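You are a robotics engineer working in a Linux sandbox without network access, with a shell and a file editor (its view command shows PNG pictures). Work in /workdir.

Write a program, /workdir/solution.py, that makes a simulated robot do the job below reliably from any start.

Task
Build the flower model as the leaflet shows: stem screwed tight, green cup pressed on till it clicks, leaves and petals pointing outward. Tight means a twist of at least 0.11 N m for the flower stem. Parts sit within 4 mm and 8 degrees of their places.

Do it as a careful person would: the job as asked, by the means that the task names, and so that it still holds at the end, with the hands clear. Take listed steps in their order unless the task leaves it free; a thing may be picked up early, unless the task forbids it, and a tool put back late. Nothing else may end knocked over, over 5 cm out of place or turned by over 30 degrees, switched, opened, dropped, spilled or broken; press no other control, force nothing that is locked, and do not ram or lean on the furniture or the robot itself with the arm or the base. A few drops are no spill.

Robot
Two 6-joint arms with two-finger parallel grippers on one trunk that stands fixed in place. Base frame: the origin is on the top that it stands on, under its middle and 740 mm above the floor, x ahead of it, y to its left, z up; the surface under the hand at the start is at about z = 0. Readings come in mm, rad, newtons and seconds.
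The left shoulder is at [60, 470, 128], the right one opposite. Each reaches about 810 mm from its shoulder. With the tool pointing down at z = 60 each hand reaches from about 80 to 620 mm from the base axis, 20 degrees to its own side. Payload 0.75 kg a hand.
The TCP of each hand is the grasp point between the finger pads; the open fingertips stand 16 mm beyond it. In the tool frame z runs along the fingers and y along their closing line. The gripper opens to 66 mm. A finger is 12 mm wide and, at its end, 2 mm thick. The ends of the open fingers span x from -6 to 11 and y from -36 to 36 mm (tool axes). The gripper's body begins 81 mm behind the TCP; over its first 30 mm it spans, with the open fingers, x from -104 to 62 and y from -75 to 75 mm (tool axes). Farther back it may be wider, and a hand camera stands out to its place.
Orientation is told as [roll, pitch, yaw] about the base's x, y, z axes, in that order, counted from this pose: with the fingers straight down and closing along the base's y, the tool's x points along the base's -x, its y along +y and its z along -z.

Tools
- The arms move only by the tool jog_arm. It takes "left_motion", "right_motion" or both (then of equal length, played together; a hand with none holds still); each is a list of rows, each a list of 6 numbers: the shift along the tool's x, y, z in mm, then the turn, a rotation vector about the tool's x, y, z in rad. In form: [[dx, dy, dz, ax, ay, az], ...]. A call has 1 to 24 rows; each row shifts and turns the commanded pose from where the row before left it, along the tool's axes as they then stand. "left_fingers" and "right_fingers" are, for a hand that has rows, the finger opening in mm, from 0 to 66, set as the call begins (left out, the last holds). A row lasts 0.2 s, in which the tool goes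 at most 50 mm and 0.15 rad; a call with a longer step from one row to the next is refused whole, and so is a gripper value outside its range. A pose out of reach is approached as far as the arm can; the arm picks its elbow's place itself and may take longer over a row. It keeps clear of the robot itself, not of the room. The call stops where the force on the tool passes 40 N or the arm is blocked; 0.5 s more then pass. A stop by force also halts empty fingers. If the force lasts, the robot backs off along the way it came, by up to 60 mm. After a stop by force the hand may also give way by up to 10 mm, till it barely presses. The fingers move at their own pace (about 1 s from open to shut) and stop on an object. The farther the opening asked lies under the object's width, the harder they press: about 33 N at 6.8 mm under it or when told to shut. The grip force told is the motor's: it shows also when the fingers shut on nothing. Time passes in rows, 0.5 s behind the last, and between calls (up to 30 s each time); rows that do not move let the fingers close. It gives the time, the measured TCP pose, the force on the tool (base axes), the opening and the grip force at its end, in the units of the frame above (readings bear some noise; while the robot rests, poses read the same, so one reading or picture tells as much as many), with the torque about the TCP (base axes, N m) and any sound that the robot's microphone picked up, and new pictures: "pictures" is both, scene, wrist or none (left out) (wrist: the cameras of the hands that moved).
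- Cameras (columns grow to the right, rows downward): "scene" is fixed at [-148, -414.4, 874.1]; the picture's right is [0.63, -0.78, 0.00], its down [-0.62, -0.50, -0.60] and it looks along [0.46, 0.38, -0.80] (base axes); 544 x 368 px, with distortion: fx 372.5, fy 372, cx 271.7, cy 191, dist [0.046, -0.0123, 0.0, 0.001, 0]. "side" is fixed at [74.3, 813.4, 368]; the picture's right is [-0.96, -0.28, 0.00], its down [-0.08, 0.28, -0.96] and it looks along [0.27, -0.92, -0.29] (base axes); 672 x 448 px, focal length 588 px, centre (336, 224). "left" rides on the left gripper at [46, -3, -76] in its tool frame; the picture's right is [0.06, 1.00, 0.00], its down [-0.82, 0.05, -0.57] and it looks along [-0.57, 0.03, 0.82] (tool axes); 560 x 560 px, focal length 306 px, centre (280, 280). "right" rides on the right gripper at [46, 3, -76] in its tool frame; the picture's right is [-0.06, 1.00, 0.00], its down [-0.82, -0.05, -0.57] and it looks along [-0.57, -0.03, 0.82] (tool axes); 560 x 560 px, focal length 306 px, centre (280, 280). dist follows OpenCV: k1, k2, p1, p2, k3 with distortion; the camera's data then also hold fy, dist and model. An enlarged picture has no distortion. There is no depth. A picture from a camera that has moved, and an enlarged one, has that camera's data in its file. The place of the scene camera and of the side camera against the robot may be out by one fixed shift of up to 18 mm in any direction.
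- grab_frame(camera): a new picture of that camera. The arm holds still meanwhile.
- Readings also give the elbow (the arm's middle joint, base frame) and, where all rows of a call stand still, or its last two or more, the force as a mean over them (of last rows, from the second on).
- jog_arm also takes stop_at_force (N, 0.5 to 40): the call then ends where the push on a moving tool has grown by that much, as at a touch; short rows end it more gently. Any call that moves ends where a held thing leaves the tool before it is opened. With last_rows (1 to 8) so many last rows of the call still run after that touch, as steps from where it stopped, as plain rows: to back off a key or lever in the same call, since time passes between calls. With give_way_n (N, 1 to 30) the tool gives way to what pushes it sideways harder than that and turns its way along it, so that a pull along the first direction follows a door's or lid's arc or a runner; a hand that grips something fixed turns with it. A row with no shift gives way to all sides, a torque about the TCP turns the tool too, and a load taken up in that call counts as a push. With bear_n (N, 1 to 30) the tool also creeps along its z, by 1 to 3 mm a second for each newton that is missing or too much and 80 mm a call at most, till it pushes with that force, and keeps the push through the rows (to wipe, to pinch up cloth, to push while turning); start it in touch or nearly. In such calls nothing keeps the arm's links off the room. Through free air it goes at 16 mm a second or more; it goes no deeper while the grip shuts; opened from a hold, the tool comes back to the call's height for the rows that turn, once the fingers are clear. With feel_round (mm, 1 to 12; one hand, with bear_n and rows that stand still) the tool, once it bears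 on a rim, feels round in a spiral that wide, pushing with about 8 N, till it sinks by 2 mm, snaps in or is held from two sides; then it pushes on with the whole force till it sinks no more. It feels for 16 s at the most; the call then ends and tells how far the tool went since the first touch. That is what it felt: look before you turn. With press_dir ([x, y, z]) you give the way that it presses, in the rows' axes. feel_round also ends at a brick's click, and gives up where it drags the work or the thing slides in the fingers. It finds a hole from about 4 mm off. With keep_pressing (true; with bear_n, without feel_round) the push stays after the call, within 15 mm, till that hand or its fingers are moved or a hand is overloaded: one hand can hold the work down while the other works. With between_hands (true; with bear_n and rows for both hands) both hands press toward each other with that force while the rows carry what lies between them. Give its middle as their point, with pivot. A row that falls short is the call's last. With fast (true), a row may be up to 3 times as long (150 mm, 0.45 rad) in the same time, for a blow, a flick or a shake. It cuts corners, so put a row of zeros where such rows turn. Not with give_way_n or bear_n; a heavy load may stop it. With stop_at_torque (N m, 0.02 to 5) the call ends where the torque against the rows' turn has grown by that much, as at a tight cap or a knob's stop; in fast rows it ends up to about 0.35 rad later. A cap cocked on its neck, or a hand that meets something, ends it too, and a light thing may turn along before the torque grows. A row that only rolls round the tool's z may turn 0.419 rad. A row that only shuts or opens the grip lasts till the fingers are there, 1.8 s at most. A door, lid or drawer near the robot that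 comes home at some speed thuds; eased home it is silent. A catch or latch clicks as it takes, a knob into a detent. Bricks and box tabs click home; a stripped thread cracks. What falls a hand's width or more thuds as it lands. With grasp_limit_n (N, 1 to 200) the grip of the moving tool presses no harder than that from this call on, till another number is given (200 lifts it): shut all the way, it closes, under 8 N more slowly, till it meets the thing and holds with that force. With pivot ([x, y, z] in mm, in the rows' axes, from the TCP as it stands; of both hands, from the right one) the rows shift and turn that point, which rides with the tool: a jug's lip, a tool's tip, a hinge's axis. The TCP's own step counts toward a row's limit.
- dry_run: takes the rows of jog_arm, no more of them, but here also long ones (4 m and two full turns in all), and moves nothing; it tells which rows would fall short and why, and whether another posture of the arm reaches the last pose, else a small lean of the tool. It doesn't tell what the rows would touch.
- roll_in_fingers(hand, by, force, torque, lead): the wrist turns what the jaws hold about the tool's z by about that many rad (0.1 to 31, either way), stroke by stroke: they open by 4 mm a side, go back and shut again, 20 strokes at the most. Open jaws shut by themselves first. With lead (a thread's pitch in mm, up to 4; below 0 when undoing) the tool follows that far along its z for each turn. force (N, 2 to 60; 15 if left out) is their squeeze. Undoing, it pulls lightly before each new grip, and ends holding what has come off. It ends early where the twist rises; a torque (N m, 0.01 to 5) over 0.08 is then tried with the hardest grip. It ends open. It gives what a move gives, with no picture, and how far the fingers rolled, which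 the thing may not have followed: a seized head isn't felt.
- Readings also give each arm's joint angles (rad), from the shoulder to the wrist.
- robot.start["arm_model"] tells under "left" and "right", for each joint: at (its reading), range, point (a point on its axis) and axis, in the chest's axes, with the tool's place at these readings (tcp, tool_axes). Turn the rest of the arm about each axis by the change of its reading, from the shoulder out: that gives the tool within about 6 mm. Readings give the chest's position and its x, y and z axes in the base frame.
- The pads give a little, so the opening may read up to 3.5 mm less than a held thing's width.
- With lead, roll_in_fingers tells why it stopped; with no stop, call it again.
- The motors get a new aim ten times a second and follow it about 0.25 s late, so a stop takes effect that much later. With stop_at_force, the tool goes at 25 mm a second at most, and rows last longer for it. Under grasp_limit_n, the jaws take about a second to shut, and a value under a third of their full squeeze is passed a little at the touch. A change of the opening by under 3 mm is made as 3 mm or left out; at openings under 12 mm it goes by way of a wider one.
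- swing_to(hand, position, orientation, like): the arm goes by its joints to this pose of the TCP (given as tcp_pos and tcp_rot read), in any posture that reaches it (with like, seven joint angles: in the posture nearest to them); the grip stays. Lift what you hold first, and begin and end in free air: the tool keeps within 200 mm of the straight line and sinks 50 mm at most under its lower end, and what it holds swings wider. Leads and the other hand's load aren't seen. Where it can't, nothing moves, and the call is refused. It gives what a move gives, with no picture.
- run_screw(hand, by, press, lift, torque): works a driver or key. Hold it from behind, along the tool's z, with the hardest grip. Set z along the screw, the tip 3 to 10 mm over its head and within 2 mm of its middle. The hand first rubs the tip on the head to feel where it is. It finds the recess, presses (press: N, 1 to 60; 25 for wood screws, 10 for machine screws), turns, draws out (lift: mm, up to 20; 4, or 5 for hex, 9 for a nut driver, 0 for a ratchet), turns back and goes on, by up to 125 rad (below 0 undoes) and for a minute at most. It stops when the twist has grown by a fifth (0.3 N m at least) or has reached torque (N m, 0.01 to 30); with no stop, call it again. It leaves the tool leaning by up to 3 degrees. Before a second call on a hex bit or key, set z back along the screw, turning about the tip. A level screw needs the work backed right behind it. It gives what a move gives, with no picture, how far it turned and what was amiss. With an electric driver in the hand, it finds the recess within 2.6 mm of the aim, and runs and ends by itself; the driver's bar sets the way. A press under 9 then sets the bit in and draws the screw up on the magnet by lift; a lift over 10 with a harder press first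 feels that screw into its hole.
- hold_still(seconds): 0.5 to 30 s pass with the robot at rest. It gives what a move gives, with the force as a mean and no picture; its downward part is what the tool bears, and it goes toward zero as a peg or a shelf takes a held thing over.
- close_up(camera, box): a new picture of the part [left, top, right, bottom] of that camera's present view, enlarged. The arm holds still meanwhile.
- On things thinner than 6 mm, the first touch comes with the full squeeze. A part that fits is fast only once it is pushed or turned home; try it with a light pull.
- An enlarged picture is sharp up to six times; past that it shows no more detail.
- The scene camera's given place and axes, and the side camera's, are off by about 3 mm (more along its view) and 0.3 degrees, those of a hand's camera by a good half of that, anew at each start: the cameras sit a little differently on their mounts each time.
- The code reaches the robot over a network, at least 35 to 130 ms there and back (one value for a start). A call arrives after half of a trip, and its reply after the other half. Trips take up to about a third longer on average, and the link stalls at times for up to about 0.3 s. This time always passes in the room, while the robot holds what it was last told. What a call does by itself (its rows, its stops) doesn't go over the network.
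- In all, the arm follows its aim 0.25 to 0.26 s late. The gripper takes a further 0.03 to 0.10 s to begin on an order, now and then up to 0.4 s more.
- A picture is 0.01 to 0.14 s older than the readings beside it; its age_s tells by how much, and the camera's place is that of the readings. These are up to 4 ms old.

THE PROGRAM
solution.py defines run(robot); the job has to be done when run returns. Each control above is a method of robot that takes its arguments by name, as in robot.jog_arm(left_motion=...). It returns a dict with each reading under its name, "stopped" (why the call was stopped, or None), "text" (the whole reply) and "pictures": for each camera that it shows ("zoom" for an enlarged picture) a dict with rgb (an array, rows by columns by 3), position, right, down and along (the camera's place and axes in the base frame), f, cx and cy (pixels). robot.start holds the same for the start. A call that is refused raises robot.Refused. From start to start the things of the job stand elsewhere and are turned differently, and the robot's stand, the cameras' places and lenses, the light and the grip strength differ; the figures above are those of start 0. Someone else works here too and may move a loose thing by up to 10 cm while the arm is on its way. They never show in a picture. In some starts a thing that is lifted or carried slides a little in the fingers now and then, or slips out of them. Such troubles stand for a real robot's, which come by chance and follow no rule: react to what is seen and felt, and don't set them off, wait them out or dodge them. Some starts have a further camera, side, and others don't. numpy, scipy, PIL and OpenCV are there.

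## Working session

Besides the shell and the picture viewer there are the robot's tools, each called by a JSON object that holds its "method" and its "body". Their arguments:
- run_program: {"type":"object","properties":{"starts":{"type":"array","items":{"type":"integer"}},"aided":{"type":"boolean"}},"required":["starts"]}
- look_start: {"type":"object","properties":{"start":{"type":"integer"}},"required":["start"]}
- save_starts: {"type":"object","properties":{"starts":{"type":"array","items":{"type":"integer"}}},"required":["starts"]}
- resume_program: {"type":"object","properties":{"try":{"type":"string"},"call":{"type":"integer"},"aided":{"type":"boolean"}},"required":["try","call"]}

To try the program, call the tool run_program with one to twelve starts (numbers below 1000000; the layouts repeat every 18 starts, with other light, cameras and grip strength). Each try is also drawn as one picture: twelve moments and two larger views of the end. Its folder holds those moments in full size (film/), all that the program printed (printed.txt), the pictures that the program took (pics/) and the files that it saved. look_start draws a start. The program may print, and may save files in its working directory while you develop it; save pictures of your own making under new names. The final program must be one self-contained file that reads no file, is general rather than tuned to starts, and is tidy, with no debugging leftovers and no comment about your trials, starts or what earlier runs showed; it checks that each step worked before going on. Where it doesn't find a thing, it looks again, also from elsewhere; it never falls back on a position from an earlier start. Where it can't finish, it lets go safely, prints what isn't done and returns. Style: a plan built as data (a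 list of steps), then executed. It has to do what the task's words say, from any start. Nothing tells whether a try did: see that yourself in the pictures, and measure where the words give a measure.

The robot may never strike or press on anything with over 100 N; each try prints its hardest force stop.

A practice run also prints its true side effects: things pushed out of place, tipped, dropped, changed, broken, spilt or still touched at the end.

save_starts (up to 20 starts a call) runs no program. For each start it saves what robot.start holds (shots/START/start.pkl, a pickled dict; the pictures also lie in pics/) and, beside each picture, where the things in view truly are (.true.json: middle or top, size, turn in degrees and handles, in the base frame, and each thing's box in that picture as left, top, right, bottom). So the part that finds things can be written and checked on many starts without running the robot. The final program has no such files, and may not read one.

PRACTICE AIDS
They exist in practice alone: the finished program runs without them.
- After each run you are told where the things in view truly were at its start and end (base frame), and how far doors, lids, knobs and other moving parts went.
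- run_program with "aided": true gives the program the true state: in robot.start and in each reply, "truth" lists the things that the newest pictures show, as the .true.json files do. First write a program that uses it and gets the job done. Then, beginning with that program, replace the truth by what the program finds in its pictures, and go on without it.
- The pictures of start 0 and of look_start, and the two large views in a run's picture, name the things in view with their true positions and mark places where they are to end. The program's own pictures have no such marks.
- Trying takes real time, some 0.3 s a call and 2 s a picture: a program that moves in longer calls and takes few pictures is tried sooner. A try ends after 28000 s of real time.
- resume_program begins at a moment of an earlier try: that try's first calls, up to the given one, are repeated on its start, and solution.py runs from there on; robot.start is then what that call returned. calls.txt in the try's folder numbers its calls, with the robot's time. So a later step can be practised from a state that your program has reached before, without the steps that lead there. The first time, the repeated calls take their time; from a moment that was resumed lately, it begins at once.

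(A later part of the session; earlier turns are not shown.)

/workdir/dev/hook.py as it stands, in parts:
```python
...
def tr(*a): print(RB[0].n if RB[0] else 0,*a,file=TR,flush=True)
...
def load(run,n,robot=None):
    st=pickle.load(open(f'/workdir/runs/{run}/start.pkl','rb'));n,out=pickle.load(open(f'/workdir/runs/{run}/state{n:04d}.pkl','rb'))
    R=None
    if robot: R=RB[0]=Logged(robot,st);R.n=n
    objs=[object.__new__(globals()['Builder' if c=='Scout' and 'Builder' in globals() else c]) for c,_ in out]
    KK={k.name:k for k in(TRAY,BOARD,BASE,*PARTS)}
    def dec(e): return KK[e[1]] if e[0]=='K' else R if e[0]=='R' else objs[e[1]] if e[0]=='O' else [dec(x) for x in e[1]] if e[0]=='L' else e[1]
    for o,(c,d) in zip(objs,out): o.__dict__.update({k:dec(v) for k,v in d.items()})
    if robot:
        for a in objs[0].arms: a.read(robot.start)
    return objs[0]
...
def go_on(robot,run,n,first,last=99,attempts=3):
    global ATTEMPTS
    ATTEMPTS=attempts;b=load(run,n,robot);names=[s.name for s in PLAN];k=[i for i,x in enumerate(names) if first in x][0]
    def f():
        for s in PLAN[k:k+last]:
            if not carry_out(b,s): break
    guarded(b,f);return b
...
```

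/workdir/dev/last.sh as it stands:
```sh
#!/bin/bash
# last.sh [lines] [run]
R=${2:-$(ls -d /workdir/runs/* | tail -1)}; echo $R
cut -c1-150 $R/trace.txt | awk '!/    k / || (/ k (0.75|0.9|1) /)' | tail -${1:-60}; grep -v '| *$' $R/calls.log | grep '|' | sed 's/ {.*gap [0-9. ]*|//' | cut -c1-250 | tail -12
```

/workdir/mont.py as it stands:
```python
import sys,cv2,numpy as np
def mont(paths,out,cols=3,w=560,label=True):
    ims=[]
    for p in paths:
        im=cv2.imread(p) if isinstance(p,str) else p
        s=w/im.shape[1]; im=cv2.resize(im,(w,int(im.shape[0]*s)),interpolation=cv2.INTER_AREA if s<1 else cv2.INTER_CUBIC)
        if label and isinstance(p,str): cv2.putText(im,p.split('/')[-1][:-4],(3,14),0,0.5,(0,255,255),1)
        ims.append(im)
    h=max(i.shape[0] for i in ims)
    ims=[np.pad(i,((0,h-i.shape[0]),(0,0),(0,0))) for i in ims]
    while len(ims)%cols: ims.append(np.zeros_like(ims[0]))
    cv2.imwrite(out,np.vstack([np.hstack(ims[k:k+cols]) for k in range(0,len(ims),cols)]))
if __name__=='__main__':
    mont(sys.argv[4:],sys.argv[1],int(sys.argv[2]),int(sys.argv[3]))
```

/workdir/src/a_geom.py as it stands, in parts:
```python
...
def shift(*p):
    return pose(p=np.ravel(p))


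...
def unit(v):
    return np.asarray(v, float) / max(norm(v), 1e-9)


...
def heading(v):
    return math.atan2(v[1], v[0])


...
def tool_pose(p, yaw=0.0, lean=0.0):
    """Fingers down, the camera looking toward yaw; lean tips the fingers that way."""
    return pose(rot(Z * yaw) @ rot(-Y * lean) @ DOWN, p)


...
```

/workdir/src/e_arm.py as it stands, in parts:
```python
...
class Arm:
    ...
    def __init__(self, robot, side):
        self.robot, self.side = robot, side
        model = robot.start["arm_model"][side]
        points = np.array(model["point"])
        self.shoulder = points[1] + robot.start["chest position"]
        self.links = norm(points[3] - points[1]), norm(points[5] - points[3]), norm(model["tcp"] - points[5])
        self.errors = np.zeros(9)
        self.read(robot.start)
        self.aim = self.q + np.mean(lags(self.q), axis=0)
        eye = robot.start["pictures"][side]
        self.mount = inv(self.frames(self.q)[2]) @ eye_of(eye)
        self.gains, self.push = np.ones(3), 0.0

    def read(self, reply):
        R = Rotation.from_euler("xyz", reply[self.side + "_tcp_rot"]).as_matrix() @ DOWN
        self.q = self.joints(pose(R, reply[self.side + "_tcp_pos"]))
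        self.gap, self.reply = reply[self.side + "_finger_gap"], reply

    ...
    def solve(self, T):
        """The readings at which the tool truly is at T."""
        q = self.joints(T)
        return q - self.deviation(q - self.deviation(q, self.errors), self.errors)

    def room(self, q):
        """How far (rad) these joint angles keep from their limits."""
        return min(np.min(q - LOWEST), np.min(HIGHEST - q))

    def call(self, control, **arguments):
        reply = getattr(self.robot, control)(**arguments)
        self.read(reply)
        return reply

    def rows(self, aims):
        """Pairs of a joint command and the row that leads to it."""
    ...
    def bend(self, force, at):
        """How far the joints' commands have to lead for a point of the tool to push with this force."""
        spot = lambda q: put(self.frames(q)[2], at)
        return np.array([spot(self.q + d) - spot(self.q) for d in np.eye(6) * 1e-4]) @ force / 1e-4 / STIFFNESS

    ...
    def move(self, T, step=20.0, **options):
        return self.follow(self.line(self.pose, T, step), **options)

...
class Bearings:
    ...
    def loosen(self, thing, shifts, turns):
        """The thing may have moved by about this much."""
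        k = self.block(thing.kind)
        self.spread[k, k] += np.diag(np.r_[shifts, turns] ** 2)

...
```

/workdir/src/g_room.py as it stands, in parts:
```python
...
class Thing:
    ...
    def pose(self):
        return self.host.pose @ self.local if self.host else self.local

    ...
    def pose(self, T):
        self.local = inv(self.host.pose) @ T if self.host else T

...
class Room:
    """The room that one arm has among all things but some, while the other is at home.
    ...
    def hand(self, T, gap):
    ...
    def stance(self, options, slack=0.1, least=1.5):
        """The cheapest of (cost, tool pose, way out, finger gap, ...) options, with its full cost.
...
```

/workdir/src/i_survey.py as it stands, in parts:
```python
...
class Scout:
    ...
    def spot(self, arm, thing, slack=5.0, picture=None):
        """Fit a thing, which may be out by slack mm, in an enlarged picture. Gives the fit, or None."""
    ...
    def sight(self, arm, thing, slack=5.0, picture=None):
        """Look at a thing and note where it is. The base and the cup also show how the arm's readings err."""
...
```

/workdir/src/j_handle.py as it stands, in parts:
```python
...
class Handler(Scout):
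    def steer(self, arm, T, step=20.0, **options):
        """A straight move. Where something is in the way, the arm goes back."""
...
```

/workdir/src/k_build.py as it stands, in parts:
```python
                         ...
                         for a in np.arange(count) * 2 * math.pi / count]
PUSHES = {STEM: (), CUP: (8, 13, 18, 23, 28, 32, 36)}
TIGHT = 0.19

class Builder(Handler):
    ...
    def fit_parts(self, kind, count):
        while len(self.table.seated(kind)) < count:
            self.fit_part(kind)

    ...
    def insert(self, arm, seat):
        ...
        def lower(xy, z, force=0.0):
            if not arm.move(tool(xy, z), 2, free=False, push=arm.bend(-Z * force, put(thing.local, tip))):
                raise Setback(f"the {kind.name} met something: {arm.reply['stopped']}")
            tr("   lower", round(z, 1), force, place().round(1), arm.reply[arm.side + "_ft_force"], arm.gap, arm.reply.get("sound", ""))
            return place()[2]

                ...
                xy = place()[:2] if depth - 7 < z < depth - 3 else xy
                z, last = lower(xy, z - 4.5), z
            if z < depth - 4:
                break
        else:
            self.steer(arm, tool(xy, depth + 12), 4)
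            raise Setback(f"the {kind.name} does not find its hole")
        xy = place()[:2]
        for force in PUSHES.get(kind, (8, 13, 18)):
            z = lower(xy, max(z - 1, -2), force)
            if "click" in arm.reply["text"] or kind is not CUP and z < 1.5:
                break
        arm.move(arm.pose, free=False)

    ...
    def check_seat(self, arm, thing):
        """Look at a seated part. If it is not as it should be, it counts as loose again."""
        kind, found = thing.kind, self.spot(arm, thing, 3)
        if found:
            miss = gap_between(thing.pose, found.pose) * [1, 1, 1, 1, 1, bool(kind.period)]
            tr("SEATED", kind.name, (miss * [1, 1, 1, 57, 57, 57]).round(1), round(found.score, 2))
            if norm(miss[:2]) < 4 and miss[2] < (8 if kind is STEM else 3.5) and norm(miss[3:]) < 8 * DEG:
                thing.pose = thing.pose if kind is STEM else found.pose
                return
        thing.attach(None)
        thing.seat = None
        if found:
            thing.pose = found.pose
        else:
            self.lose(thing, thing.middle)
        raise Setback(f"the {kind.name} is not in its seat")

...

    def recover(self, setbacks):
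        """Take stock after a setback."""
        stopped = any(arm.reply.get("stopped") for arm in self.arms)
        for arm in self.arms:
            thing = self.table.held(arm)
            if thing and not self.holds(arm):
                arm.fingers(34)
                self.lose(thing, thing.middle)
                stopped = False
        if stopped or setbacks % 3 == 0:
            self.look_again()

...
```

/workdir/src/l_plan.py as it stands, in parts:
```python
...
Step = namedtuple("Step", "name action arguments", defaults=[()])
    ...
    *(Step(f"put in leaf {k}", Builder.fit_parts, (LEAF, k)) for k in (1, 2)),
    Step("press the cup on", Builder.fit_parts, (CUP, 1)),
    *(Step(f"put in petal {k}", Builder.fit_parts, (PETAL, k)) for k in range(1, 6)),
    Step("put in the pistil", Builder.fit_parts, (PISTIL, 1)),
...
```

```bash
cd /workdir && rm -f v/*; bash dev/last.sh 60; ls runs/037_start0 | head -80; cat dev/env.py
```

```text
/workdir/runs/037_start0
297 view 3.93 [0. 0. 0.]
299  fit spot base 0.66 243 [337.7 -11.1  36.6] tilt 2.9 d [-1.6  1.   4.3] [-1.8  2.3 -0.4]
302  fit spot cup 1.00 280 [ 406.5 -195.3   43.9] tilt 0.3 d [-0.3  1.4  1.2] [ 0.3 -0.2 -0.1]
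305  fit spot cup 0.98 243 [ 406.2 -195.7   43.9] tilt 0.3 d [-0.3 -0.4  0. ] [0.1 0.2 0.1]
310 TAKE cup right cost 0.3 lean 20 off [ 3.9 -1.9 19.2] gap 26.7
313  fit examine cup 0.93 225 [334.6 -10.6 199.3] tilt 0.9 d [ 0.2 -0.1  0.5] [-0.7 -0.8  0. ]
317 over [0. 0.] [-0.1 -0.  14. ]
318    lower 9.5 0.0 [-0.4 -0.1 10.2] [9.0, 12.2, 2.9] 26.7 
319    lower 5.7 0.0 [-0.2 -0.   7.6] [7.2, 11.0, 4.0] 26.7 
320    lower 3.1 0.0 [-0.2 -0.1  7.2] [7.6, 10.6, 4.4] 26.7 
321    lower 6.2 8 [-2.5 -2.2  5.5] [1.5, 1.2, 6.8] 26.7 
322    lower 4.5 13 [-4.4 -3.9  3.2] [6.8, 9.3, 10.1] 26.5 
323    lower 2.2 18 [-6.1 -5.1  1.5] [-1.1, -3.9, 18.3] 25.7 
324    lower 0.5 23 [-6.7 -5.6  0.7] [1.5, 1.1, 25.8] 25.4 
325    lower -0.3 28 [-6.8 -5.8  0.6] [2.8, 2.1, 31.9] 25.4 
326    lower -0.4 32 [-7.3 -6.1  0.4] [0.9, 3.4, 33.4] 25.4 
327    lower -0.6 36 [-7.6 -6.6  0.6] [5.3, 8.1, 35.7] 25.4 
331  fit spot cup 0.32 260 [337.8 -12.7 177.9] tilt 1.6 d [-0.7 -0.8  2.7] [ 1.5 -0.3  0.5]
331  fit spot cup 0.34 266 [338.  -12.3 177.4] tilt 1.8 d [-4.2 -2.8  2.1] [ 1.7 -0.8  2.1]
334  fit spot petal 0.00 225 [391.6 202.9  21.7] tilt 2.9 d [0. 0. 0.] [0. 0. 0.]
337  fit spot petal 0.75 229 [389.7 206.6  22.3] tilt 3.1 d [ 9.2 -1.1  9.7] [ 2.6  0.  -0.1]
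340  fit spot stamen 0.89 240 [ 251.4 -193.8   26.5] tilt 0.5 d [-6.7  0.3  0. ] [-1.9  0.1 -0. ]
354  fit spot stamen 0.75 212 [ 250.6 -241.3   27.7] tilt 2.9 d [-8.  -3.7  1.1] [-2.8 -2.4 -0.5]
369  fit spot petal 0.00 228 [389.7 206.6  22.3] tilt 3.1 d [0. 0. 0.] [0. 0. 0.]
389  fit spot petal 0.94 291 [388.6 203.9  24.6] tilt 2.3 d [0.  0.2 0.6] [ 0.8 -0.9 -0.8]
405 SETBACK the cup is not in its seat
405 STATE setback
calls.log
calls.txt
film
film.png
o0299_base.jpg
o0302_cup.jpg
o0305_cup.jpg
o0313_cup.jpg
o0331_cup.jpg
o0334_petal.jpg
o0337_petal.jpg
o0340_stamen.jpg
o0354_stamen.jpg
o0369_petal.jpg
o0389_petal.jpg
pics
printed.txt
solution.py
start.pkl
state0405.pkl
trace.txt
"""development harness: loads src, wraps the robot with a log, saves overlays"""
import sys,glob,pickle,os,time,json
for _f in sorted(glob.glob('/workdir/src/[a-z]_*.py')): exec(compile(open(_f).read(),_f,'exec'))
np.set_printoptions(precision=2,suppress=True,linewidth=170)
class Logged:
    def __init__(s,robot,start=None):
        s.r=robot;s.start=start or robot.start;s.n=0;s.h='left';s.Refused=robot.Refused;s.f=open('calls.log','w')
    def __getattr__(s,name):
        def f(**kw):
            r=getattr(s.r,name)(**kw);s.n+=1
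            short={k:(len(v) if 'motion' in k else v) for k,v in kw.items()}
            extra=[l for l in r['text'].split('\n') if not l.startswith(('left_','right_','chest','time','left joints','right joints'))]
            h='left' if 'left_motion' in kw or kw.get('hand')=='left' else 'right' if 'right_motion' in kw or 'hand' in kw else s.h;s.h=h
            s.f.write(f"{s.n} t={r.get('time')} {name} {short} "+(f"pos {r[h+'_tcp_pos']} F {r[h+'_ft_force']} M {r[h+'_moment']} gap {r[h+'_finger_gap']} {r[h+'_grasp_force']}" if h+'_tcp_pos' in r else '')+(f" | {' | '.join(extra)}" if name not in('close_up','grab_frame') else '')+'\n');s.f.flush()
            return r
        return f
def overlay(p,items,name=None,scale=1):
    im=cv2.resize(np.clip(p.rgb,0,255).astype(np.uint8)[...,::-1].copy(),None,fx=scale,fy=scale,interpolation=cv2.INTER_CUBIC)
    for it in items:
        sh,T=it[:2]
        scr=joined([p.triangles(*o) for o in p.screens]) if p.screens else None
        l=outline(p,sh,T,scr,150)
        if l is None: continue
        for u in l.uv: cv2.circle(im,tuple(((u*scale-0.5)*16).astype(int)),10,it[2] if len(it)>2 else (255,255,0),-1,cv2.LINE_AA,4)
    if name: cv2.imwrite(name,im)
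    return im
def show(T): return f'{T[:3,3].round(1)} {(rotvec(T)/DEG).round(1)}'
```

```bash
cd /workdir && python3 mont.py v/a.png 2 700 runs/037_start0/o0299_base.jpg runs/037_start0/o0331_cup.jpg; grep -il "click" runs/*/calls.log runs/*/calls.txt runs/*/printed.txt | head -20
```

```text
(no output)
```

View /workdir/v/a.png

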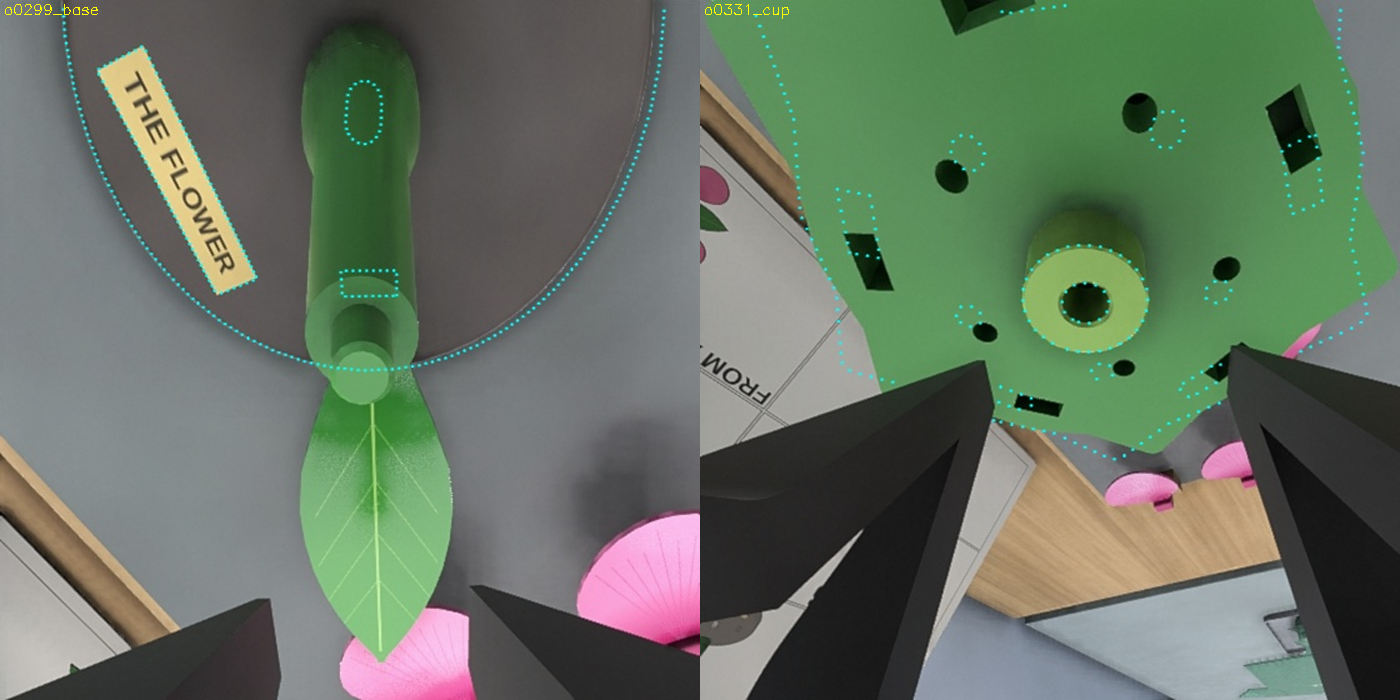

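```bash
cd /workdir && sed -n 20,36p runs/037_start0/calls.log | cut -c1-260; cat runs/037_start0/printed.txt | head; sed -n 1,5p runs/037_start0/calls.txt | cut -c1-200; grep -h -o "| .*" runs/*/calls.log | sed 's/[0-9.-]\+/N/g' | sort | uniq -c | sort -rn | head -30 | cut -c1-260
```

```text
317 t=417.3 jog_arm {'right_motion': 2} pos [339.3, -16.4, 208.2] F [8.2, 12.4, 2.4] M [-0.26, 0.07, 0.01] gap 26.7 33.1 | 
318 t=418.5 jog_arm {'right_motion': 3} pos [339.1, -16.7, 204.4] F [9.0, 12.2, 2.9] M [-0.21, 0.03, -0.01] gap 26.7 33.0 | 
319 t=419.7 jog_arm {'right_motion': 3} pos [339.0, -16.7, 201.8] F [7.2, 11.0, 4.0] M [-0.14, 0.13, -0.01] gap 26.7 32.8 | 
320 t=420.9 jog_arm {'right_motion': 3} pos [338.9, -16.9, 201.4] F [7.6, 10.6, 4.4] M [-0.11, 0.18, 0.0] gap 26.7 32.8 | 
321 t=421.8 jog_arm {'right_motion': 1} pos [338.6, -18.8, 199.8] F [1.5, 1.2, 6.8] M [-0.12, -0.02, -0.01] gap 26.7 33.6 | 
322 t=423.0 jog_arm {'right_motion': 3} pos [337.9, -21.1, 197.5] F [6.8, 9.3, 10.1] M [-0.07, 0.02, 0.01] gap 26.5 32.5 | 
323 t=424.4 jog_arm {'right_motion': 4} pos [337.3, -22.7, 195.8] F [-1.1, -3.9, 18.3] M [0.01, -0.02, -0.11] gap 25.7 33.4 | 
324 t=425.9 jog_arm {'right_motion': 5} pos [337.1, -23.3, 195.0] F [1.5, 1.1, 25.8] M [-0.23, 0.04, -0.15] gap 25.4 32.6 | 
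325 t=427.7 jog_arm {'right_motion': 6} pos [337.0, -23.3, 194.9] F [2.8, 2.1, 31.9] M [-0.11, 0.13, -0.04] gap 25.4 33.0 | 
326 t=429.5 jog_arm {'right_motion': 6} pos [336.6, -23.7, 194.7] F [0.9, 3.4, 33.4] M [-0.37, 0.06, -0.02] gap 25.4 33.2 | 
327 t=431.3 jog_arm {'right_motion': 6} pos [336.5, -24.0, 194.9] F [5.3, 8.1, 35.7] M [-0.43, 0.09, -0.03] gap 25.4 33.3 | 
328 t=432.3 jog_arm {'right_motion': 2} pos [337.6, -20.0, 196.1] F [-3.4, -5.8, 11.7] M [-0.69, 0.21, 0.07] gap 25.4 32.8 | 
329 t=433.3 jog_arm {'right_motion': 1, 'right_fingers': 46.0} pos [337.0, -16.2, 196.5] F [-2.0, -3.1, 4.8] M [-0.24, 0.01, 0.07] gap 46.2 0.0 | 
330 t=434.9 jog_arm {'right_motion': 5} pos [335.5, -16.8, 233.2] F [-5.9, -10.0, -4.8] M [0.19, -0.04, 0.0] gap 46.4 0.0 | 
331 t=None close_up {'camera': 'right', 'box': [28, 0, 451, 423]} 
332 t=436.6 jog_arm {'right_motion': 3} pos [288.4, -91.0, 236.1] F [5.7, 8.2, 3.8] M [-0.11, 0.18, 0.01] gap 46.4 0.0 | 
333 t=None grab_frame {'camera': 'right'} 
press the cup on: the cup is not in its seat
1 3.4 s jog_arm
2 6.2 s jog_arm
3 8.6 s jog_arm
4 8.7 s grab_frame
5 12.1 s jog_arm
   1049 | 
     80 | stops so far: N
     60 | stops so far: N, the hardest at N N
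      2 | stops so far: N | stopped in row N (right hand): the arm was blocked (hand on the other arm); the commanded pose is now the measured one
      1 | the right tool went since the first touch: [N, N, N]
      1 | stops so far: N, the hardest at N N | stopped in row N (right hand): the force on the tool passed its limit at N N (the readings are from after the stop); the commanded pose is now the measured one
      1 | stops so far: N, the hardest at N N | stopped in row N (left hand): the force on the tool passed its limit at N N (the readings are from after the stop); the commanded pose is now the measured one
      1 | fingers rolled: N | strokes: N | stopped: the arm has no room for the strokes
```

```bash
cd /workdir && python3 - <<'E'
import re
p='src/k_build.py';s=open(p).read()
s=s.replace("PUSHES = {STEM: (), CUP: (8, 13, 18, 23, 28, 32, 36)}\n","")
s=s.replace("""        for force in PUSHES.get(kind, (8, 13, 18)):
            z = lower(xy, max(z - 1, -2), force)
            if "click" in arm.reply["text"] or kind is not CUP and z < 1.5:
                break
""","""        for force in () if kind in (STEM, CUP) else (8, 13, 18):
            z = lower(xy, max(z - 1, -2), force)
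            if z < 1.5:
                break
""")
s=s.replace("miss[2] < (8 if kind is STEM else 3.5)","miss[2] < (9 if kind in (STEM, CUP) else 3.5)")
s=s.replace("""    def recover(self""","""    def press(self):
        \"\"\"Press the cup home with the fingertips on its boss.\"\"\"
        self.fit_parts(CUP, 1)
        cup = self.table.one(CUP)
        ways = lambda: [(0, tool_pose(put(cup.pose, Z * BOSS), yaw * DEG) @ shift(-TIPS), Z * 30, 13)
                        for yaw in range(0, 360, 30)]
        arm = min(self.arms, key=lambda each: Room(self.table, each, cup).stance(ways())[0])
        _, option = Room(self.table, arm, cup).stance(ways())
        self.go(arm, shift(0, 0, 40) @ option[1], 13)
        self.sight(arm, cup, 4)
        _, option = Room(self.table, arm, cup).stance(ways())
        tool = option[1]
        for z in (20, 8, 4):
            self.steer(arm, shift(0, 0, z) @ tool, 4)
        for force in (0, 5, 10, 15, 20, 25, 29, 33, 36):
            z = (arm.pose[2, 3] - tool[2, 3]) if force else 0
            ok = arm.move(shift(0, 0, z - 1) @ tool, 2, free=False, push=arm.bend(-Z * force, TIPS))
            tr("   press", force, (arm.pose[:3, 3] - tool[:3, 3]).round(1), arm.reply[arm.side + "_ft_force"], arm.gap, [k for k in arm.reply if not k.startswith(("left", "right"))])
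            if not ok or "click" in arm.reply["text"]:
                break
        tr(arm.reply["text"])
        self.steer(arm, shift(0, 0, 40) @ tool, 8)
        self.sight(arm, cup, 5)

    def recover(self""")
open(p,'w').write(s)
p='src/l_plan.py';s=open(p).read()
s=s.replace("""    Step("press the cup on", Builder.fit_parts, (CUP, 1)),
""","""    Step("set the cup on the stem", Builder.fit_parts, (CUP, 1)),
    Step("press the cup till it clicks", Builder.press),
""")
open(p,'w').write(s)
E
cat > solution.py <<'E'
exec(open('/workdir/dev/hook.py').read())
def run(robot): go_on(robot,'031_start0',297,'cup',2,1)
E
python3 - <<'E'
import json,glob
for f in glob.glob('/workdir/shots/0/pics/*scene.true.json'):
    d=json.load(open(f));print(d.keys())
    for t in d['things']:
        if 'cup' in t['name'] or 'base' in t['name'] or 'stem' in t['name']: print(t)
    print({k:v for k,v in d.items() if k!='things'})
E
```

```text
dict_keys(['time_s', 'things'])
{'name': 'flower model base', 'centre': [338.0, -11.0, 26.0], 'size': [132.0, 132.0, 36.0], 'yaw': 87.0, 'tilt': 0, 'foot_top_z': [8.0, 44.0], 'box': [250, 170, 296, 211]}
{'name': 'flower stem', 'centre': [305.0, -230.0, 67.0], 'size': [26.0, 26.0, 117.0], 'yaw': -90.0, 'tilt': 0, 'foot_top_z': [8.0, 125.0], 'box': [326, 216, 340, 246]}
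{'name': 'sepal cup', 'centre': [400.0, -195.0, 34.0], 'size': [148.0, 141.0, 51.0], 'yaw': -90.0, 'tilt': 0, 'foot_top_z': [8.0, 59.0], 'box': [315, 180, 369, 225]}
{'time_s': 0.0}
```

{"method": "resume_program", "body": {"try": "031_start0", "call": 297}}

```text
start 0: the program crashed; ended at 445 s after 46 calls; force stops 0; side effects: none; picture: runs/038_start0/film.png
truly, at the start (base frame, mm): flower model base middle [338.0, -11.0, 26.0], turned 87.0 degrees; model petal middle [213.0, 347.0, 5.0], turned 25.0 degrees; model petal middle [345.0, 284.0, 35.0], turned -90.0 degrees; model petal middle [430.0, 284.0, 35.0], turned -90.0 degrees; model petal middle [300.0, 164.0, 35.0], turned -90.0 degrees; model petal middle [390.0, 164.0, 35.0], turned -90.0 degrees; model leaf middle [460.0, -340.0, 41.0], turned -90.0 degrees; model leaf middle [341.0, -431.0, 3.0], turned -166.0 degrees; model stamen middle [253.0, -195.0, 44.0], turned -90.0 degrees; model stamen middle [253.0, -237.0, 44.0], turned -90.0 degrees; model stamen middle [253.0, -279.0, 44.0], turned -90.0 degrees; model stamen middle [253.0, -321.0, 44.0], turned -90.0 degrees; model stamen middle [253.0, -363.0, 44.0], turned -90.0 degrees; model pistil middle [278.0, -137.0, 47.0], turned 37.0 degrees; flower stem middle [305.0, -230.0, 67.0], turned -90.0 degrees; sepal cup middle [400.0, -195.0, 34.0], turned -90.0 degrees
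truly, at the end (base frame, mm): flower model base middle [338.0, -11.0, 26.0], turned 86.0 degrees; model petal middle [213.0, 348.0, 5.0], turned 25.0 degrees; model petal middle [345.0, 284.0, 35.0], turned -90.0 degrees; model petal middle [430.0, 284.0, 35.0], turned -90.0 degrees; model petal middle [300.0, 164.0, 35.0], turned -90.0 degrees; model petal middle [390.0, 164.0, 35.0], turned -90.0 degrees; model leaf middle [372.0, 67.0, 50.0], turned 66.0 degrees; model leaf middle [362.0, -94.0, 50.0], turned -74.0 degrees; model stamen middle [253.0, -195.0, 44.0], turned -90.0 degrees; model stamen middle [253.0, -237.0, 44.0], turned -90.0 degrees; model stamen middle [253.0, -279.0, 44.0], turned -90.0 degrees; model stamen middle [253.0, -321.0, 44.0], turned -90.0 degrees; model stamen middle [253.0, -363.0, 44.0], turned -90.0 degrees; model pistil middle [278.0, -137.0, 47.0], turned 37.0 degrees; flower stem middle [338.0, -11.0, 91.0], turned -149.0 degrees; sepal cup middle [333.0, -14.0, 172.0], turned -56.0 degrees
Traceback (most recent call last):
  File "solution.py", line 2, in run
    def run(robot): go_on(robot,'031_start0',297,'cup',2,1)
                    ~~~~~^^^^^^^^^^^^^^^^^^^^^^^^^^^^^^^^^^
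  File "<string>", line 66, in go_on
  File "<string>", line 56, in guarded
  File "<string>", line 65, in f
  File "/workdir/src/l_plan.py", line 28, in carry_out
    step.action(builder, *step.arguments)
    ~~~~~~~~~~~^^^^^^^^^^^^^^^^^^^^^^^^^^
  File "/workdir/src/k_build.py", line 217, in press
    self.go(arm, shift(0, 0, 40) @ option[1], 13)
                                   ~~~~~~^^^
TypeError: 'NoneType' object is not subscriptable
```

```bash
cd /workdir && bash dev/last.sh 70
```

```text
/workdir/runs/038_start0
297 view 3.93 [0. 0. 0.]
299  fit spot base 0.69 240 [338.  -11.   36.5] tilt 2.8 d [-1.3  1.2  4.2] [-1.6  2.3 -0.4]
302  fit spot cup 0.99 264 [ 406.9 -194.7   44.5] tilt 0.3 d [0.1 2.  1.8] [ 0.3 -0.2 -0.1]
305  fit spot cup 0.98 265 [ 406.5 -195.6   44.1] tilt 0.3 d [-0.4 -0.9 -0.4] [0.  0.  0.1]
307 TAKE cup right cost 0.3 lean 21 off [ 5.  -0.4 19.6] gap 26.7
310  fit examine cup 0.93 216 [334.4 -11.5 200.1] tilt 0.2 d [-0.7 -0.6 -0.1] [-0.1 -0.1  0.2]
314 over [0. 0.] [ 0.4  0.3 13.9]
315    lower 9.4 0.0 [ 0.1 -2.   9.7] [8.0, 11.8, 3.5] 26.7 
316    lower 5.2 0.0 [ 2.2 -0.7  9.7] [3.9, 4.7, 10.6] 26.7 
319 over [2. 0.] [ 1.9 -1.1 10.5]
322 over [2. 0.] [ 1.4 -1.7 13.7]
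325 over [2. 0.] [ 1.4  0.6 12.5]
326    lower 8.0 0.0 [ 3.  -0.1  9.7] [7.3, 12.8, 4.0] 26.7 
327    lower 5.2 0.0 [3.5 0.1 9.8] [8.6, 11.6, 4.2] 26.7 
330 over [1.  1.7] [ 1.8  1.1 13.2]
333 over [1.  1.7] [ 1.9  1.5 16.2]
336 over [1.  1.7] [ 1.5  1.6 12.2]
337    lower 7.7 0.0 [0.2 2.8 9.3] [7.5, 11.8, 2.9] 26.7 
338    lower 4.8 0.0 [0.8 2.  7.7] [6.8, 11.2, 2.7] 26.7 
339    lower 3.2 0.0 [1.4 2.3 6.8] [-0.7, -0.9, 4.7] 26.7 
343  fit spot cup 0.43 269 [337.7 -11.5 180.2] tilt 0.8 d [-0.6  0.4  5.1] [-0.6 -1.   0.9]
343  fit spot cup 0.99 260 [338.5  -9.8 181.9] tilt 3.2 d [-3.  -0.7  6.7] [-1.5  2.5  1.3]
343 SEATED cup [ 1.   1.5  6.7 -1.5  2.5  1.3] 0.99
343 STATE set the cup on the stem
343 STATE crash
```

```bash
mkdir -p /tmp/w && cd /tmp/w && cat > t.py <<'E'
exec(open('/workdir/dev/hook.py').read())
b=load('038_start0',343);cup=b.table.one(CUP)
for arm in b.arms:
  print(arm.side,arm.links,arm.shoulder)
  for lean in (0,5,10,15,20):
    o=unit((cup.middle-arm.shoulder)*[1,1,0])
    T=tool_pose(put(cup.pose,Z*BOSS),heading(o),lean*DEG)@shift(-TIPS)
    q=arm.solve(T);print(lean,q,round(arm.room(q),2),round(arm.room(arm.solve(shift(0,0,30)@T)),2),Room(b.table,arm,cup).hand(T,13))
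E
python3 t.py; cd /workdir; python3 - <<'E'
import pickle,json,glob
st=pickle.load(open('/workdir/shots/0/start.pkl','rb'));print(st['arm_model']['right'])
for s in range(18):
    for f in sorted(glob.glob(f'/workdir/shots/{s}/pics/*scene.true.json'))[:1]:
        print(s,[(t['centre'][:2],t['yaw']) for t in json.load(open(f))['things'] if 'base' in t['name']],end=' ')
E
```

```text
left (305.86702993294324, 299.98084938875684, 199.72969233441484) [ 60.  470.1 127.8]
0 [-1.05  1.1  -0.    0.02  2.04  0.03] -0.38 -0.38 45.68537414648617
5 [-1.05  1.09 -0.    0.02  1.97  0.03] -0.38 -0.38 45.67155479530015
10 [-1.05  0.87  0.43  0.02  1.67  0.03] 0.05 -0.38 45.310147334883084
15 [-1.05  0.75  0.65  0.02  1.48  0.03] 0.27 0.09 44.26622766576605
20 [-1.05  0.66  0.82  0.01  1.32  0.04] 0.44 0.3 42.778841685258186
right (305.9265598146065, 300.02688212891854, 199.7216813468182) [  60.  -469.9  127.8]
0 [ 1.01  1.09 -0.01  0.03  2.07  0.05] -0.39 -0.39 45.68537414648617
5 [1.01 0.9  0.36 0.03 1.81 0.05] -0.02 -0.39 45.290543468682756
10 [1.01 0.77 0.6  0.03 1.62 0.05] 0.22 0.02 44.551024407904805
15 [1.01 0.67 0.77 0.03 1.45 0.05] 0.39 0.24 43.13869655543213
20 [1.01 0.59 0.92 0.03 1.3  0.05] 0.54 0.41 41.29212643230768
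{'at': [0.12043, -0.03543, 0.0, 1.48562, -0.00035, 1.70658, 0.11798], 'range': [[-3.05433, 3.05433], [-1.81514, 1.22173], [0.0, 0.0], [0.03491, 3.10669], [-3.05433, 3.05433], [-1.8326, 2.19911], [-3.05433, 3.05433]], 'point': [[60.0, -470.0, -48.0], [60.0, -470.0, 0.0], [60.0, -470.0, 0.0], [108.5, -464.1, 302.0], [305.7, -440.3, 326.0], [404.2, -428.3, 338.0], [402.6, -428.6, 233.3]], 'axis': [[0.0, 0.0, 1.0], [-0.1201, 0.9928, 0.0], [0.0, 0.0, 0.0], [-0.1201, 0.9928, 0.0], [0.9856, 0.1193, 0.1202], [-0.1201, 0.9928, -0.0003], [-0.0151, -0.0021, -0.9999]], 'slides': [False, False, False, False, False, False, False], 'tcp': [401.3, -428.8, 138.3], 'tool_axes': [[-0.9999, -0.0015, 0.0143], [-0.0015, 1.0, -0.0021], [-0.0143, -0.0021, -0.9999]]}
0 [([338.0, -11.0], 87.0)] 1 [([332.0, 121.0], -175.0)] 2 [([289.0, 104.0], -88.0)] 3 [([306.0, -46.0], -90.0)] 4 [([323.0, -3.0], -19.0)] 5 [([311.0, 26.0], 9.0)] 6 [([224.0, 14.0], 87.0)] 7 [([271.0, -22.0], -19.0)] 8 [([338.0, 14.0], -179.0)] 9 [([290.0, 113.0], -91.0)] 10 [([363.0, 15.0], -19.0)] 11 [([258.0, 7.0], 142.0)] 12 [([205.0, 15.0], -87.0)] 13 [([269.0, 67.0], -57.0)] 14 [([354.0, 7.0], -90.0)] 15 [([350.0, -17.0], -12.0)] 16 [([256.0, 46.0], 87.0)] 17 [([263.0, 36.0], -171.0)] 
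```

```bash
cd /workdir && python3 - <<'E'
p='src/k_build.py';s=open(p).read()
a=s.index("        ways = lambda: [(0, tool_pose(put(cup.pose");b=s.index("    def recover(self")
s=s[:a]+'''        edge = TIPS + 4 * X
        ways = lambda arm: [((lean / 15) ** 2, tool_pose(put(cup.pose, Z * BOSS), heading(cup.middle - arm.shoulder), lean * DEG)
                             @ shift(-edge), Z * 30, 13) for lean in range(4, 40, 3)]
        arm = min(self.arms, key=lambda each: Room(self.table, each, cup).stance(ways(each))[0])
        _, option = Room(self.table, arm, cup).stance(ways(arm))
        self.go(arm, shift(0, 0, 30) @ option[1], 13)
        self.sight(arm, cup, 4)
        _, option = Room(self.table, arm, cup).stance(ways(arm))
        tool = option[1]
        tr("lean", math.acos(-tool[2, 2]) / DEG)
        for z in (20, 8, 4):
            self.steer(arm, shift(0, 0, z) @ tool, 4)
        for force in (0, 0, 4, 8, 12, 16, 20, 24, 28, 32, 36):
            z = (arm.pose[2, 3] - tool[2, 3]) if force else 0
            ok = arm.move(shift(0, 0, z - 1) @ tool, 2, free=False, push=arm.bend(-Z * force, edge))
            tr("   press", force, (put(arm.pose, edge) - put(tool, edge)).round(1), arm.reply[arm.side + "_ft_force"], arm.gap, [k for k in arm.reply if not k.startswith(("left", "right", "chest"))])
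            if not ok or "click" in arm.reply["text"]:
                break
        print(arm.reply["text"])
        arm.move(arm.pose, free=False)
        self.steer(arm, shift(0, 0, 30) @ tool, 8)
        self.sight(arm, cup, 5)

'''+s[b:]
open(p,'w').write(s)
E
cat > solution.py <<'E'
exec(open('/workdir/dev/hook.py').read())
def run(robot): go_on(robot,'038_start0',343,'clicks',1,1)
E
```

```text
(no output)
```

{"method": "resume_program", "body": {"try": "038_start0", "call": 343}}

```text
start 0: the program ran to its end; ended at 466 s after 19 calls; force stops 1, the hardest at 40 N; side effects: none; picture: runs/039_start0/film.png
truly, at the start (base frame, mm): flower model base middle [338.0, -11.0, 26.0], turned 87.0 degrees; model petal middle [213.0, 347.0, 5.0], turned 25.0 degrees; model petal middle [345.0, 284.0, 35.0], turned -90.0 degrees; model petal middle [430.0, 284.0, 35.0], turned -90.0 degrees; model petal middle [300.0, 164.0, 35.0], turned -90.0 degrees; model petal middle [390.0, 164.0, 35.0], turned -90.0 degrees; model leaf middle [460.0, -340.0, 41.0], turned -90.0 degrees; model leaf middle [341.0, -431.0, 3.0], turned -166.0 degrees; model stamen middle [253.0, -195.0, 44.0], turned -90.0 degrees; model stamen middle [253.0, -237.0, 44.0], turned -90.0 degrees; model stamen middle [253.0, -279.0, 44.0], turned -90.0 degrees; model stamen middle [253.0, -321.0, 44.0], turned -90.0 degrees; model stamen middle [253.0, -363.0, 44.0], turned -90.0 degrees; model pistil middle [278.0, -137.0, 47.0], turned 37.0 degrees; flower stem middle [305.0, -230.0, 67.0], turned -90.0 degrees; sepal cup middle [400.0, -195.0, 34.0], turned -90.0 degrees
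truly, at the end (base frame, mm): flower model base middle [338.0, -11.0, 26.0], turned 86.0 degrees; model petal middle [213.0, 348.0, 5.0], turned 25.0 degrees; model petal middle [345.0, 284.0, 35.0], turned -90.0 degrees; model petal middle [430.0, 284.0, 35.0], turned -90.0 degrees; model petal middle [300.0, 164.0, 35.0], turned -90.0 degrees; model petal middle [390.0, 164.0, 35.0], turned -90.0 degrees; model leaf middle [372.0, 67.0, 50.0], turned 66.0 degrees; model leaf middle [362.0, -94.0, 50.0], turned -74.0 degrees; model stamen middle [253.0, -195.0, 44.0], turned -90.0 degrees; model stamen middle [253.0, -237.0, 44.0], turned -90.0 degrees; model stamen middle [253.0, -279.0, 44.0], turned -90.0 degrees; model stamen middle [253.0, -321.0, 44.0], turned -90.0 degrees; model stamen middle [253.0, -363.0, 44.0], turned -90.0 degrees; model pistil middle [278.0, -137.0, 47.0], turned 37.0 degrees; flower stem middle [338.0, -11.0, 91.0], turned -149.0 degrees; sepal cup middle [331.0, -17.0, 163.0], turned -57.0 degrees
time: 464.0
left_tcp_pos: [356.9, 499.9, 329.9]
left_tcp_rot: [-0.004, 0.105, -1.496]
left_ft_force: [1.1, -0.4, -0.4]
left_moment: [0.01, -0.06, 0.0]
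left_finger_gap: 22.4
left_grasp_force: 0.2
left_joint angles: [-0.031, -0.148, 0.0, 1.396, -0.112, 1.899, -1.562]
left_elbow: [75.0, 470.0, 434.3]
right_tcp_pos: [339.1, -13.8, 206.1]
right_tcp_rot: [0.037, -0.237, 0.958]
right_ft_force: [4.5, 9.0, 7.9]
right_moment: [-0.18, 0.12, 0.04]
right_finger_gap: 12.7
right_grasp_force: 0.6
right_joint angles: [1.012, 0.471, 0.0, 0.993, 0.024, 1.44, 0.051]
right_elbow: [159.9, -310.0, 367.9]
right joints allow a turn about the tool's z of: [2.967, -2.967]
chest position: [0.0, 0.1, 127.8]
chest axes: [[1.0, 0.0, 0.0001], [0.0, 1.0, 0.0], [-0.0001, 0.0, 1.0]]
heard: snap
stops so far: 1, the hardest at 40 N
stopped in row 5 (right hand): the force on the tool passed its limit at 40 N (the readings are from after the stop); the commanded pose is now the measured one
```

```bash
cd /workdir && bash dev/last.sh 70; cat $(ls -d runs/* | tail -1)/printed.txt | cut -c1-200
```

```text
/workdir/runs/039_start0
345  fit spot cup 0.99 277 [338.4  -9.5 181.8] tilt 3.3 d [ 0.   0.3 -0. ] [-0.   0.1  0.2]
345 lean 15.999999999999993
349    press 0 [-0.3  0.3  1.1] [6.5, 11.2, 3.4] 12.7 ['stopped', 'text', 'time', 'pictures']
350    press 0 [-0.1  0.4  1.1] [8.0, 13.5, 5.3] 12.7 ['stopped', 'text', 'time', 'pictures']
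351    press 4 [-0.6 -1.5  0.9] [-6.7, -10.1, -0.9] 12.7 ['stopped', 'text', 'time', 'pictures']
352    press 8 [-0.9 -1.5 -1.9] [0.1, 0.9, 9.6] 12.7 ['stopped', 'text', 'time', 'pictures']
353    press 12 [-2.4 -3.5 -2.5] [6.2, 8.8, 13.1] 12.7 ['stopped', 'text', 'time', 'pictures']
354    press 16 [-1.8 -3.5 -3.9] [-4.5, -6.4, 13.1] 12.7 ['stopped', 'text', 'time', 'pictures']
355    press 20 [-3.6 -6.  -4.5] [3.7, 5.3, 16.9] 12.7 ['stopped', 'text', 'time', 'pictures']
356    press 24 [-3.9 -6.9 -5.1] [-5.2, -8.4, 22.4] 12.7 ['stopped', 'text', 'time', 'pictures']
357    press 28 [-3.5 -6.  -6.7] [0.3, 2.4, 30.9] 12.7 ['stopped', 'text', 'time', 'pictures']
358    press 32 [-3.5 -6.1 -6.9] [-2.3, -3.1, 28.4] 12.7 ['stopped', 'text', 'time', 'pictures']
359    press 36 [-3.2 -5.1 -7.3] [4.5, 9.0, 7.9] 12.7 ['stopped', 'text', 'time', 'heard', 'stops so far', 'stopped in row 5 (right hand)', 'pictures'
362  fit spot cup 0.99 286 [336.7 -13.2 174. ] tilt 3.8 d [-3.1 -1.9 -8.1] [ 3.  -6.4 -0.4]
362 STATE press the cup till it clicks
359 t=464.0 jog_arm heard: snap | stops so far: 1, the hardest at 40 N | stopped in row 5 (right hand): the force on the tool passed its limit at 40 N (the readings are from after the stop); the commanded pose is now the measured one
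360 t=464.7 jog_arm stops so far: 1, the hardest at 40 N
361 t=466.3 jog_arm stops so far: 1, the hardest at 40 N
time: 464.0
left_tcp_pos: [356.9, 499.9, 329.9]
left_tcp_rot: [-0.004, 0.105, -1.496]
left_ft_force: [1.1, -0.4, -0.4]
left_moment: [0.01, -0.06, 0.0]
left_finger_gap: 22.4
left_grasp_force: 0.2
left_joint angles: [-0.031, -0.148, 0.0, 1.396, -0.112, 1.899, -1.562]
left_elbow: [75.0, 470.0, 434.3]
right_tcp_pos: [339.1, -13.8, 206.1]
right_tcp_rot: [0.037, -0.237, 0.958]
right_ft_force: [4.5, 9.0, 7.9]
right_moment: [-0.18, 0.12, 0.04]
right_finger_gap: 12.7
right_grasp_force: 0.6
right_joint angles: [1.012, 0.471, 0.0, 0.993, 0.024, 1.44, 0.051]
right_elbow: [159.9, -310.0, 367.9]
right joints allow a turn about the tool's z of: [2.967, -2.967]
chest position: [0.0, 0.1, 127.8]
chest axes: [[1.0, 0.0, 0.0001], [0.0, 1.0, 0.0], [-0.0001, 0.0, 1.0]]
heard: snap
stops so far: 1, the hardest at 40 N
stopped in row 5 (right hand): the force on the tool passed its limit at 40 N (the readings are from after the stop); the commanded pose is now the measured one
```

```bash
cd /workdir && python3 - <<'E'
p='src/e_arm.py';s=open(p).read()
s=s.replace("self.gains, self.push = np.ones(3), 0.0","self.gains, self.push, self.clicked = np.ones(3), 0.0, False")
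s=s.replace("""        self.read(reply)
        return reply
""","""        self.read(reply)
        self.clicked |= any(sound in str(reply.get("heard")) for sound in ("snap", "click"))
        return reply
""")
open(p,'w').write(s)
p='dev/hook.py';s=open(p).read()
s=s.replace("        for a in objs[0].arms: a.read(robot.start)","        for a in objs[0].arms: a.read(robot.start);a.clicked=False")
open(p,'w').write(s)
p='src/k_build.py';s=open(p).read()
a=s.index("        edge = TIPS + 4 * X");b=s.index("    def recover(self")
s=s[:a]+'''        edge = TIPS + 4 * X
        ways = lambda arm: [((lean / 15) ** 2, tool_pose(put(cup.pose, Z * BOSS), heading(cup.middle - arm.shoulder), lean * DEG)
                             @ shift(-edge), Z * 30, 13) for lean in range(4, 40, 3)]
        arm = min(self.arms, key=lambda each: Room(self.table, each, cup).stance(ways(each))[0])
        _, option = Room(self.table, arm, cup).stance(ways(arm))
        self.go(arm, shift(0, 0, 30) @ option[1], 13)
        self.sight(arm, cup, 4)
        _, option = Room(self.table, arm, cup).stance(ways(arm))
        tool, axis, side = option[1], put(cup.pose, Z * (2 - CUP_FOOT)), np.zeros(3)
        tr("lean", math.acos(-tool[2, 2]) / DEG)
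        for z in (20, 8, 4):
            self.steer(arm, shift(0, 0, z) @ tool, 4)
        arm.move(shift(0, 0, -2) @ tool, 2, free=False)
        arm.clicked = False
        for force in range(3, 46, 3):
            at = put(arm.pose, edge)
            drift = (at - axis) * [1, 1, 0]
            side = side - 0.4 * drift * (force > 3)
            ok = arm.move(pose(tool[:3, :3], at - drift - Z) @ shift(-edge), 2, free=False, push=arm.bend(side - Z * force, edge))
            tr("   press", force, side.round(1), (put(arm.pose, edge) - axis).round(1), arm.reply[arm.side + "_ft_force"], arm.gap, repr(arm.reply.get("heard")))
            if not ok or arm.clicked:
                break
        arm.move(arm.pose, free=False)
        self.steer(arm, shift(0, 0, 30) @ tool, 8)
        self.bearings.loosen(cup, (3, 3, 8), np.array([5, 5, 3]) * DEG)
        self.sight(arm, cup, 5)

'''+s[b:]
open(p,'w').write(s)
E
cat > solution.py <<'E'
exec(open('/workdir/dev/hook.py').read())
def run(robot):
    b=go_on(robot,'038_start0',343,'clicks',1,1)
    cup=b.table.one(CUP);arm=b.arms[1];T0=arm.pose;edge=TIPS+4*X;o=unit((cup.middle-arm.shoulder)*[1,1,0])
    for d in (o*42,-o*42):
        T=pose(T0[:3,:3],cup.pose[:3,3]+d)@shift(-edge)
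        b.steer(arm,shift(0,0,45)@T);b.steer(arm,shift(0,0,5)@T,5)
        for f in (0,6,12):
            arm.move(shift(0,0,-1)@T,2,free=False,push=arm.bend(-Z*f,edge));tr('rim',f,(arm.pose[:3,3]-T[:3,3]).round(1),arm.reply['right_ft_force'])
        arm.move(arm.pose,free=False);b.steer(arm,shift(0,0,45)@T);b.steer(arm,T0);b.spot(arm,cup,5)
E
```

```text
(no output)
```

{"method": "resume_program", "body": {"try": "038_start0", "call": 343}}

```text
start 0: the program ran to its end; ended at 482 s after 34 calls; force stops 0; side effects: none; picture: runs/040_start0/film.png
truly, at the start (base frame, mm): flower model base middle [338.0, -11.0, 26.0], turned 87.0 degrees; model petal middle [213.0, 347.0, 5.0], turned 25.0 degrees; model petal middle [345.0, 284.0, 35.0], turned -90.0 degrees; model petal middle [430.0, 284.0, 35.0], turned -90.0 degrees; model petal middle [300.0, 164.0, 35.0], turned -90.0 degrees; model petal middle [390.0, 164.0, 35.0], turned -90.0 degrees; model leaf middle [460.0, -340.0, 41.0], turned -90.0 degrees; model leaf middle [341.0, -431.0, 3.0], turned -166.0 degrees; model stamen middle [253.0, -195.0, 44.0], turned -90.0 degrees; model stamen middle [253.0, -237.0, 44.0], turned -90.0 degrees; model stamen middle [253.0, -279.0, 44.0], turned -90.0 degrees; model stamen middle [253.0, -321.0, 44.0], turned -90.0 degrees; model stamen middle [253.0, -363.0, 44.0], turned -90.0 degrees; model pistil middle [278.0, -137.0, 47.0], turned 37.0 degrees; flower stem middle [305.0, -230.0, 67.0], turned -90.0 degrees; sepal cup middle [400.0, -195.0, 34.0], turned -90.0 degrees
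truly, at the end (base frame, mm): flower model base middle [338.0, -11.0, 26.0], turned 86.0 degrees; model petal middle [213.0, 348.0, 5.0], turned 25.0 degrees; model petal middle [345.0, 284.0, 35.0], turned -90.0 degrees; model petal middle [430.0, 284.0, 35.0], turned -90.0 degrees; model petal middle [300.0, 164.0, 35.0], turned -90.0 degrees; model petal middle [390.0, 164.0, 35.0], turned -90.0 degrees; model leaf middle [372.0, 67.0, 50.0], turned 66.0 degrees; model leaf middle [362.0, -94.0, 50.0], turned -74.0 degrees; model stamen middle [253.0, -195.0, 44.0], turned -90.0 degrees; model stamen middle [253.0, -237.0, 44.0], turned -90.0 degrees; model stamen middle [253.0, -279.0, 44.0], turned -90.0 degrees; model stamen middle [253.0, -321.0, 44.0], turned -90.0 degrees; model stamen middle [253.0, -363.0, 44.0], turned -90.0 degrees; model pistil middle [278.0, -137.0, 47.0], turned 37.0 degrees; flower stem middle [338.0, -11.0, 91.0], turned -149.0 degrees; sepal cup middle [332.0, -17.0, 163.0], turned -56.0 degrees
```

```bash
cd /workdir && bash dev/last.sh 70
```

```text
/workdir/runs/040_start0
345  fit spot cup 0.98 278 [338.7  -9.7 181.7] tilt 3.4 d [ 0.2 -0.1 -0.1] [-0.1  0.1  0.3]
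345 lean 15.999999999999993
350    press 3 [0. 0. 0.] [-1.2 -1.3 49.6] [-0.2, 2.3, 0.6] 12.7 None
351    press 6 [0.5 0.5 0. ] [-0.9 -1.  49.5] [2.3, 5.3, 4.8] 12.7 None
352    press 9 [0.8 0.9 0. ] [ 0.   0.6 46.7] [-5.1, -8.9, 2.7] 12.7 None
353    press 12 [0.8 0.7 0. ] [-1.4 -2.3 46.3] [3.7, 6.4, 9.2] 12.7 None
354    press 15 [1.4 1.6 0. ] [-0.2  0.2 45.4] [-5.8, -6.2, 10.7] 12.7 None
355    press 18 [1.5 1.5 0. ] [-1.9 -2.1 45. ] [5.0, 8.6, 15.5] 12.7 None
356    press 21 [2.2 2.4 0. ] [-1.1 -1.3 41.1] [-4.4, -5.1, 18.5] 12.7 'snap'
359  fit spot cup 0.99 281 [337.4 -11.6 172.9] tilt 0.5 d [-1.6 -0.7 -9. ] [ 1.7 -3.4 -0.1]
359 STATE press the cup till it clicks
362 rim 0 [-0.  -0.   1.2] [5.1, 8.4, 1.4]
363 rim 6 [ 1.3 -0.8  0.3] [-7.0, -10.1, 2.1]
364 rim 12 [ 0.4 -1.2  0.4] [3.5, 5.6, 7.6]
368  fit spot cup 0.98 279 [338.  -10.8 173.2] tilt 0.9 d [0.8 0.4 0.3] [-0.7  1.2 -0. ]
371 rim 0 [-0.5  0.3  0.5] [1.2, 2.0, 5.3]
372 rim 6 [-1.1 -1.3 -1.4] [-1.6, -2.3, 7.9]
373 rim 12 [-1.5 -1.6 -2.3] [-1.3, -0.4, 14.6]
377  fit spot cup 0.98 276 [336.4 -13.1 173.6] tilt 4.0 d [-1.7 -0.7  0.7] [ 1.6 -3.1  0.3]
356 t=458.2 jog_arm heard: snap
```

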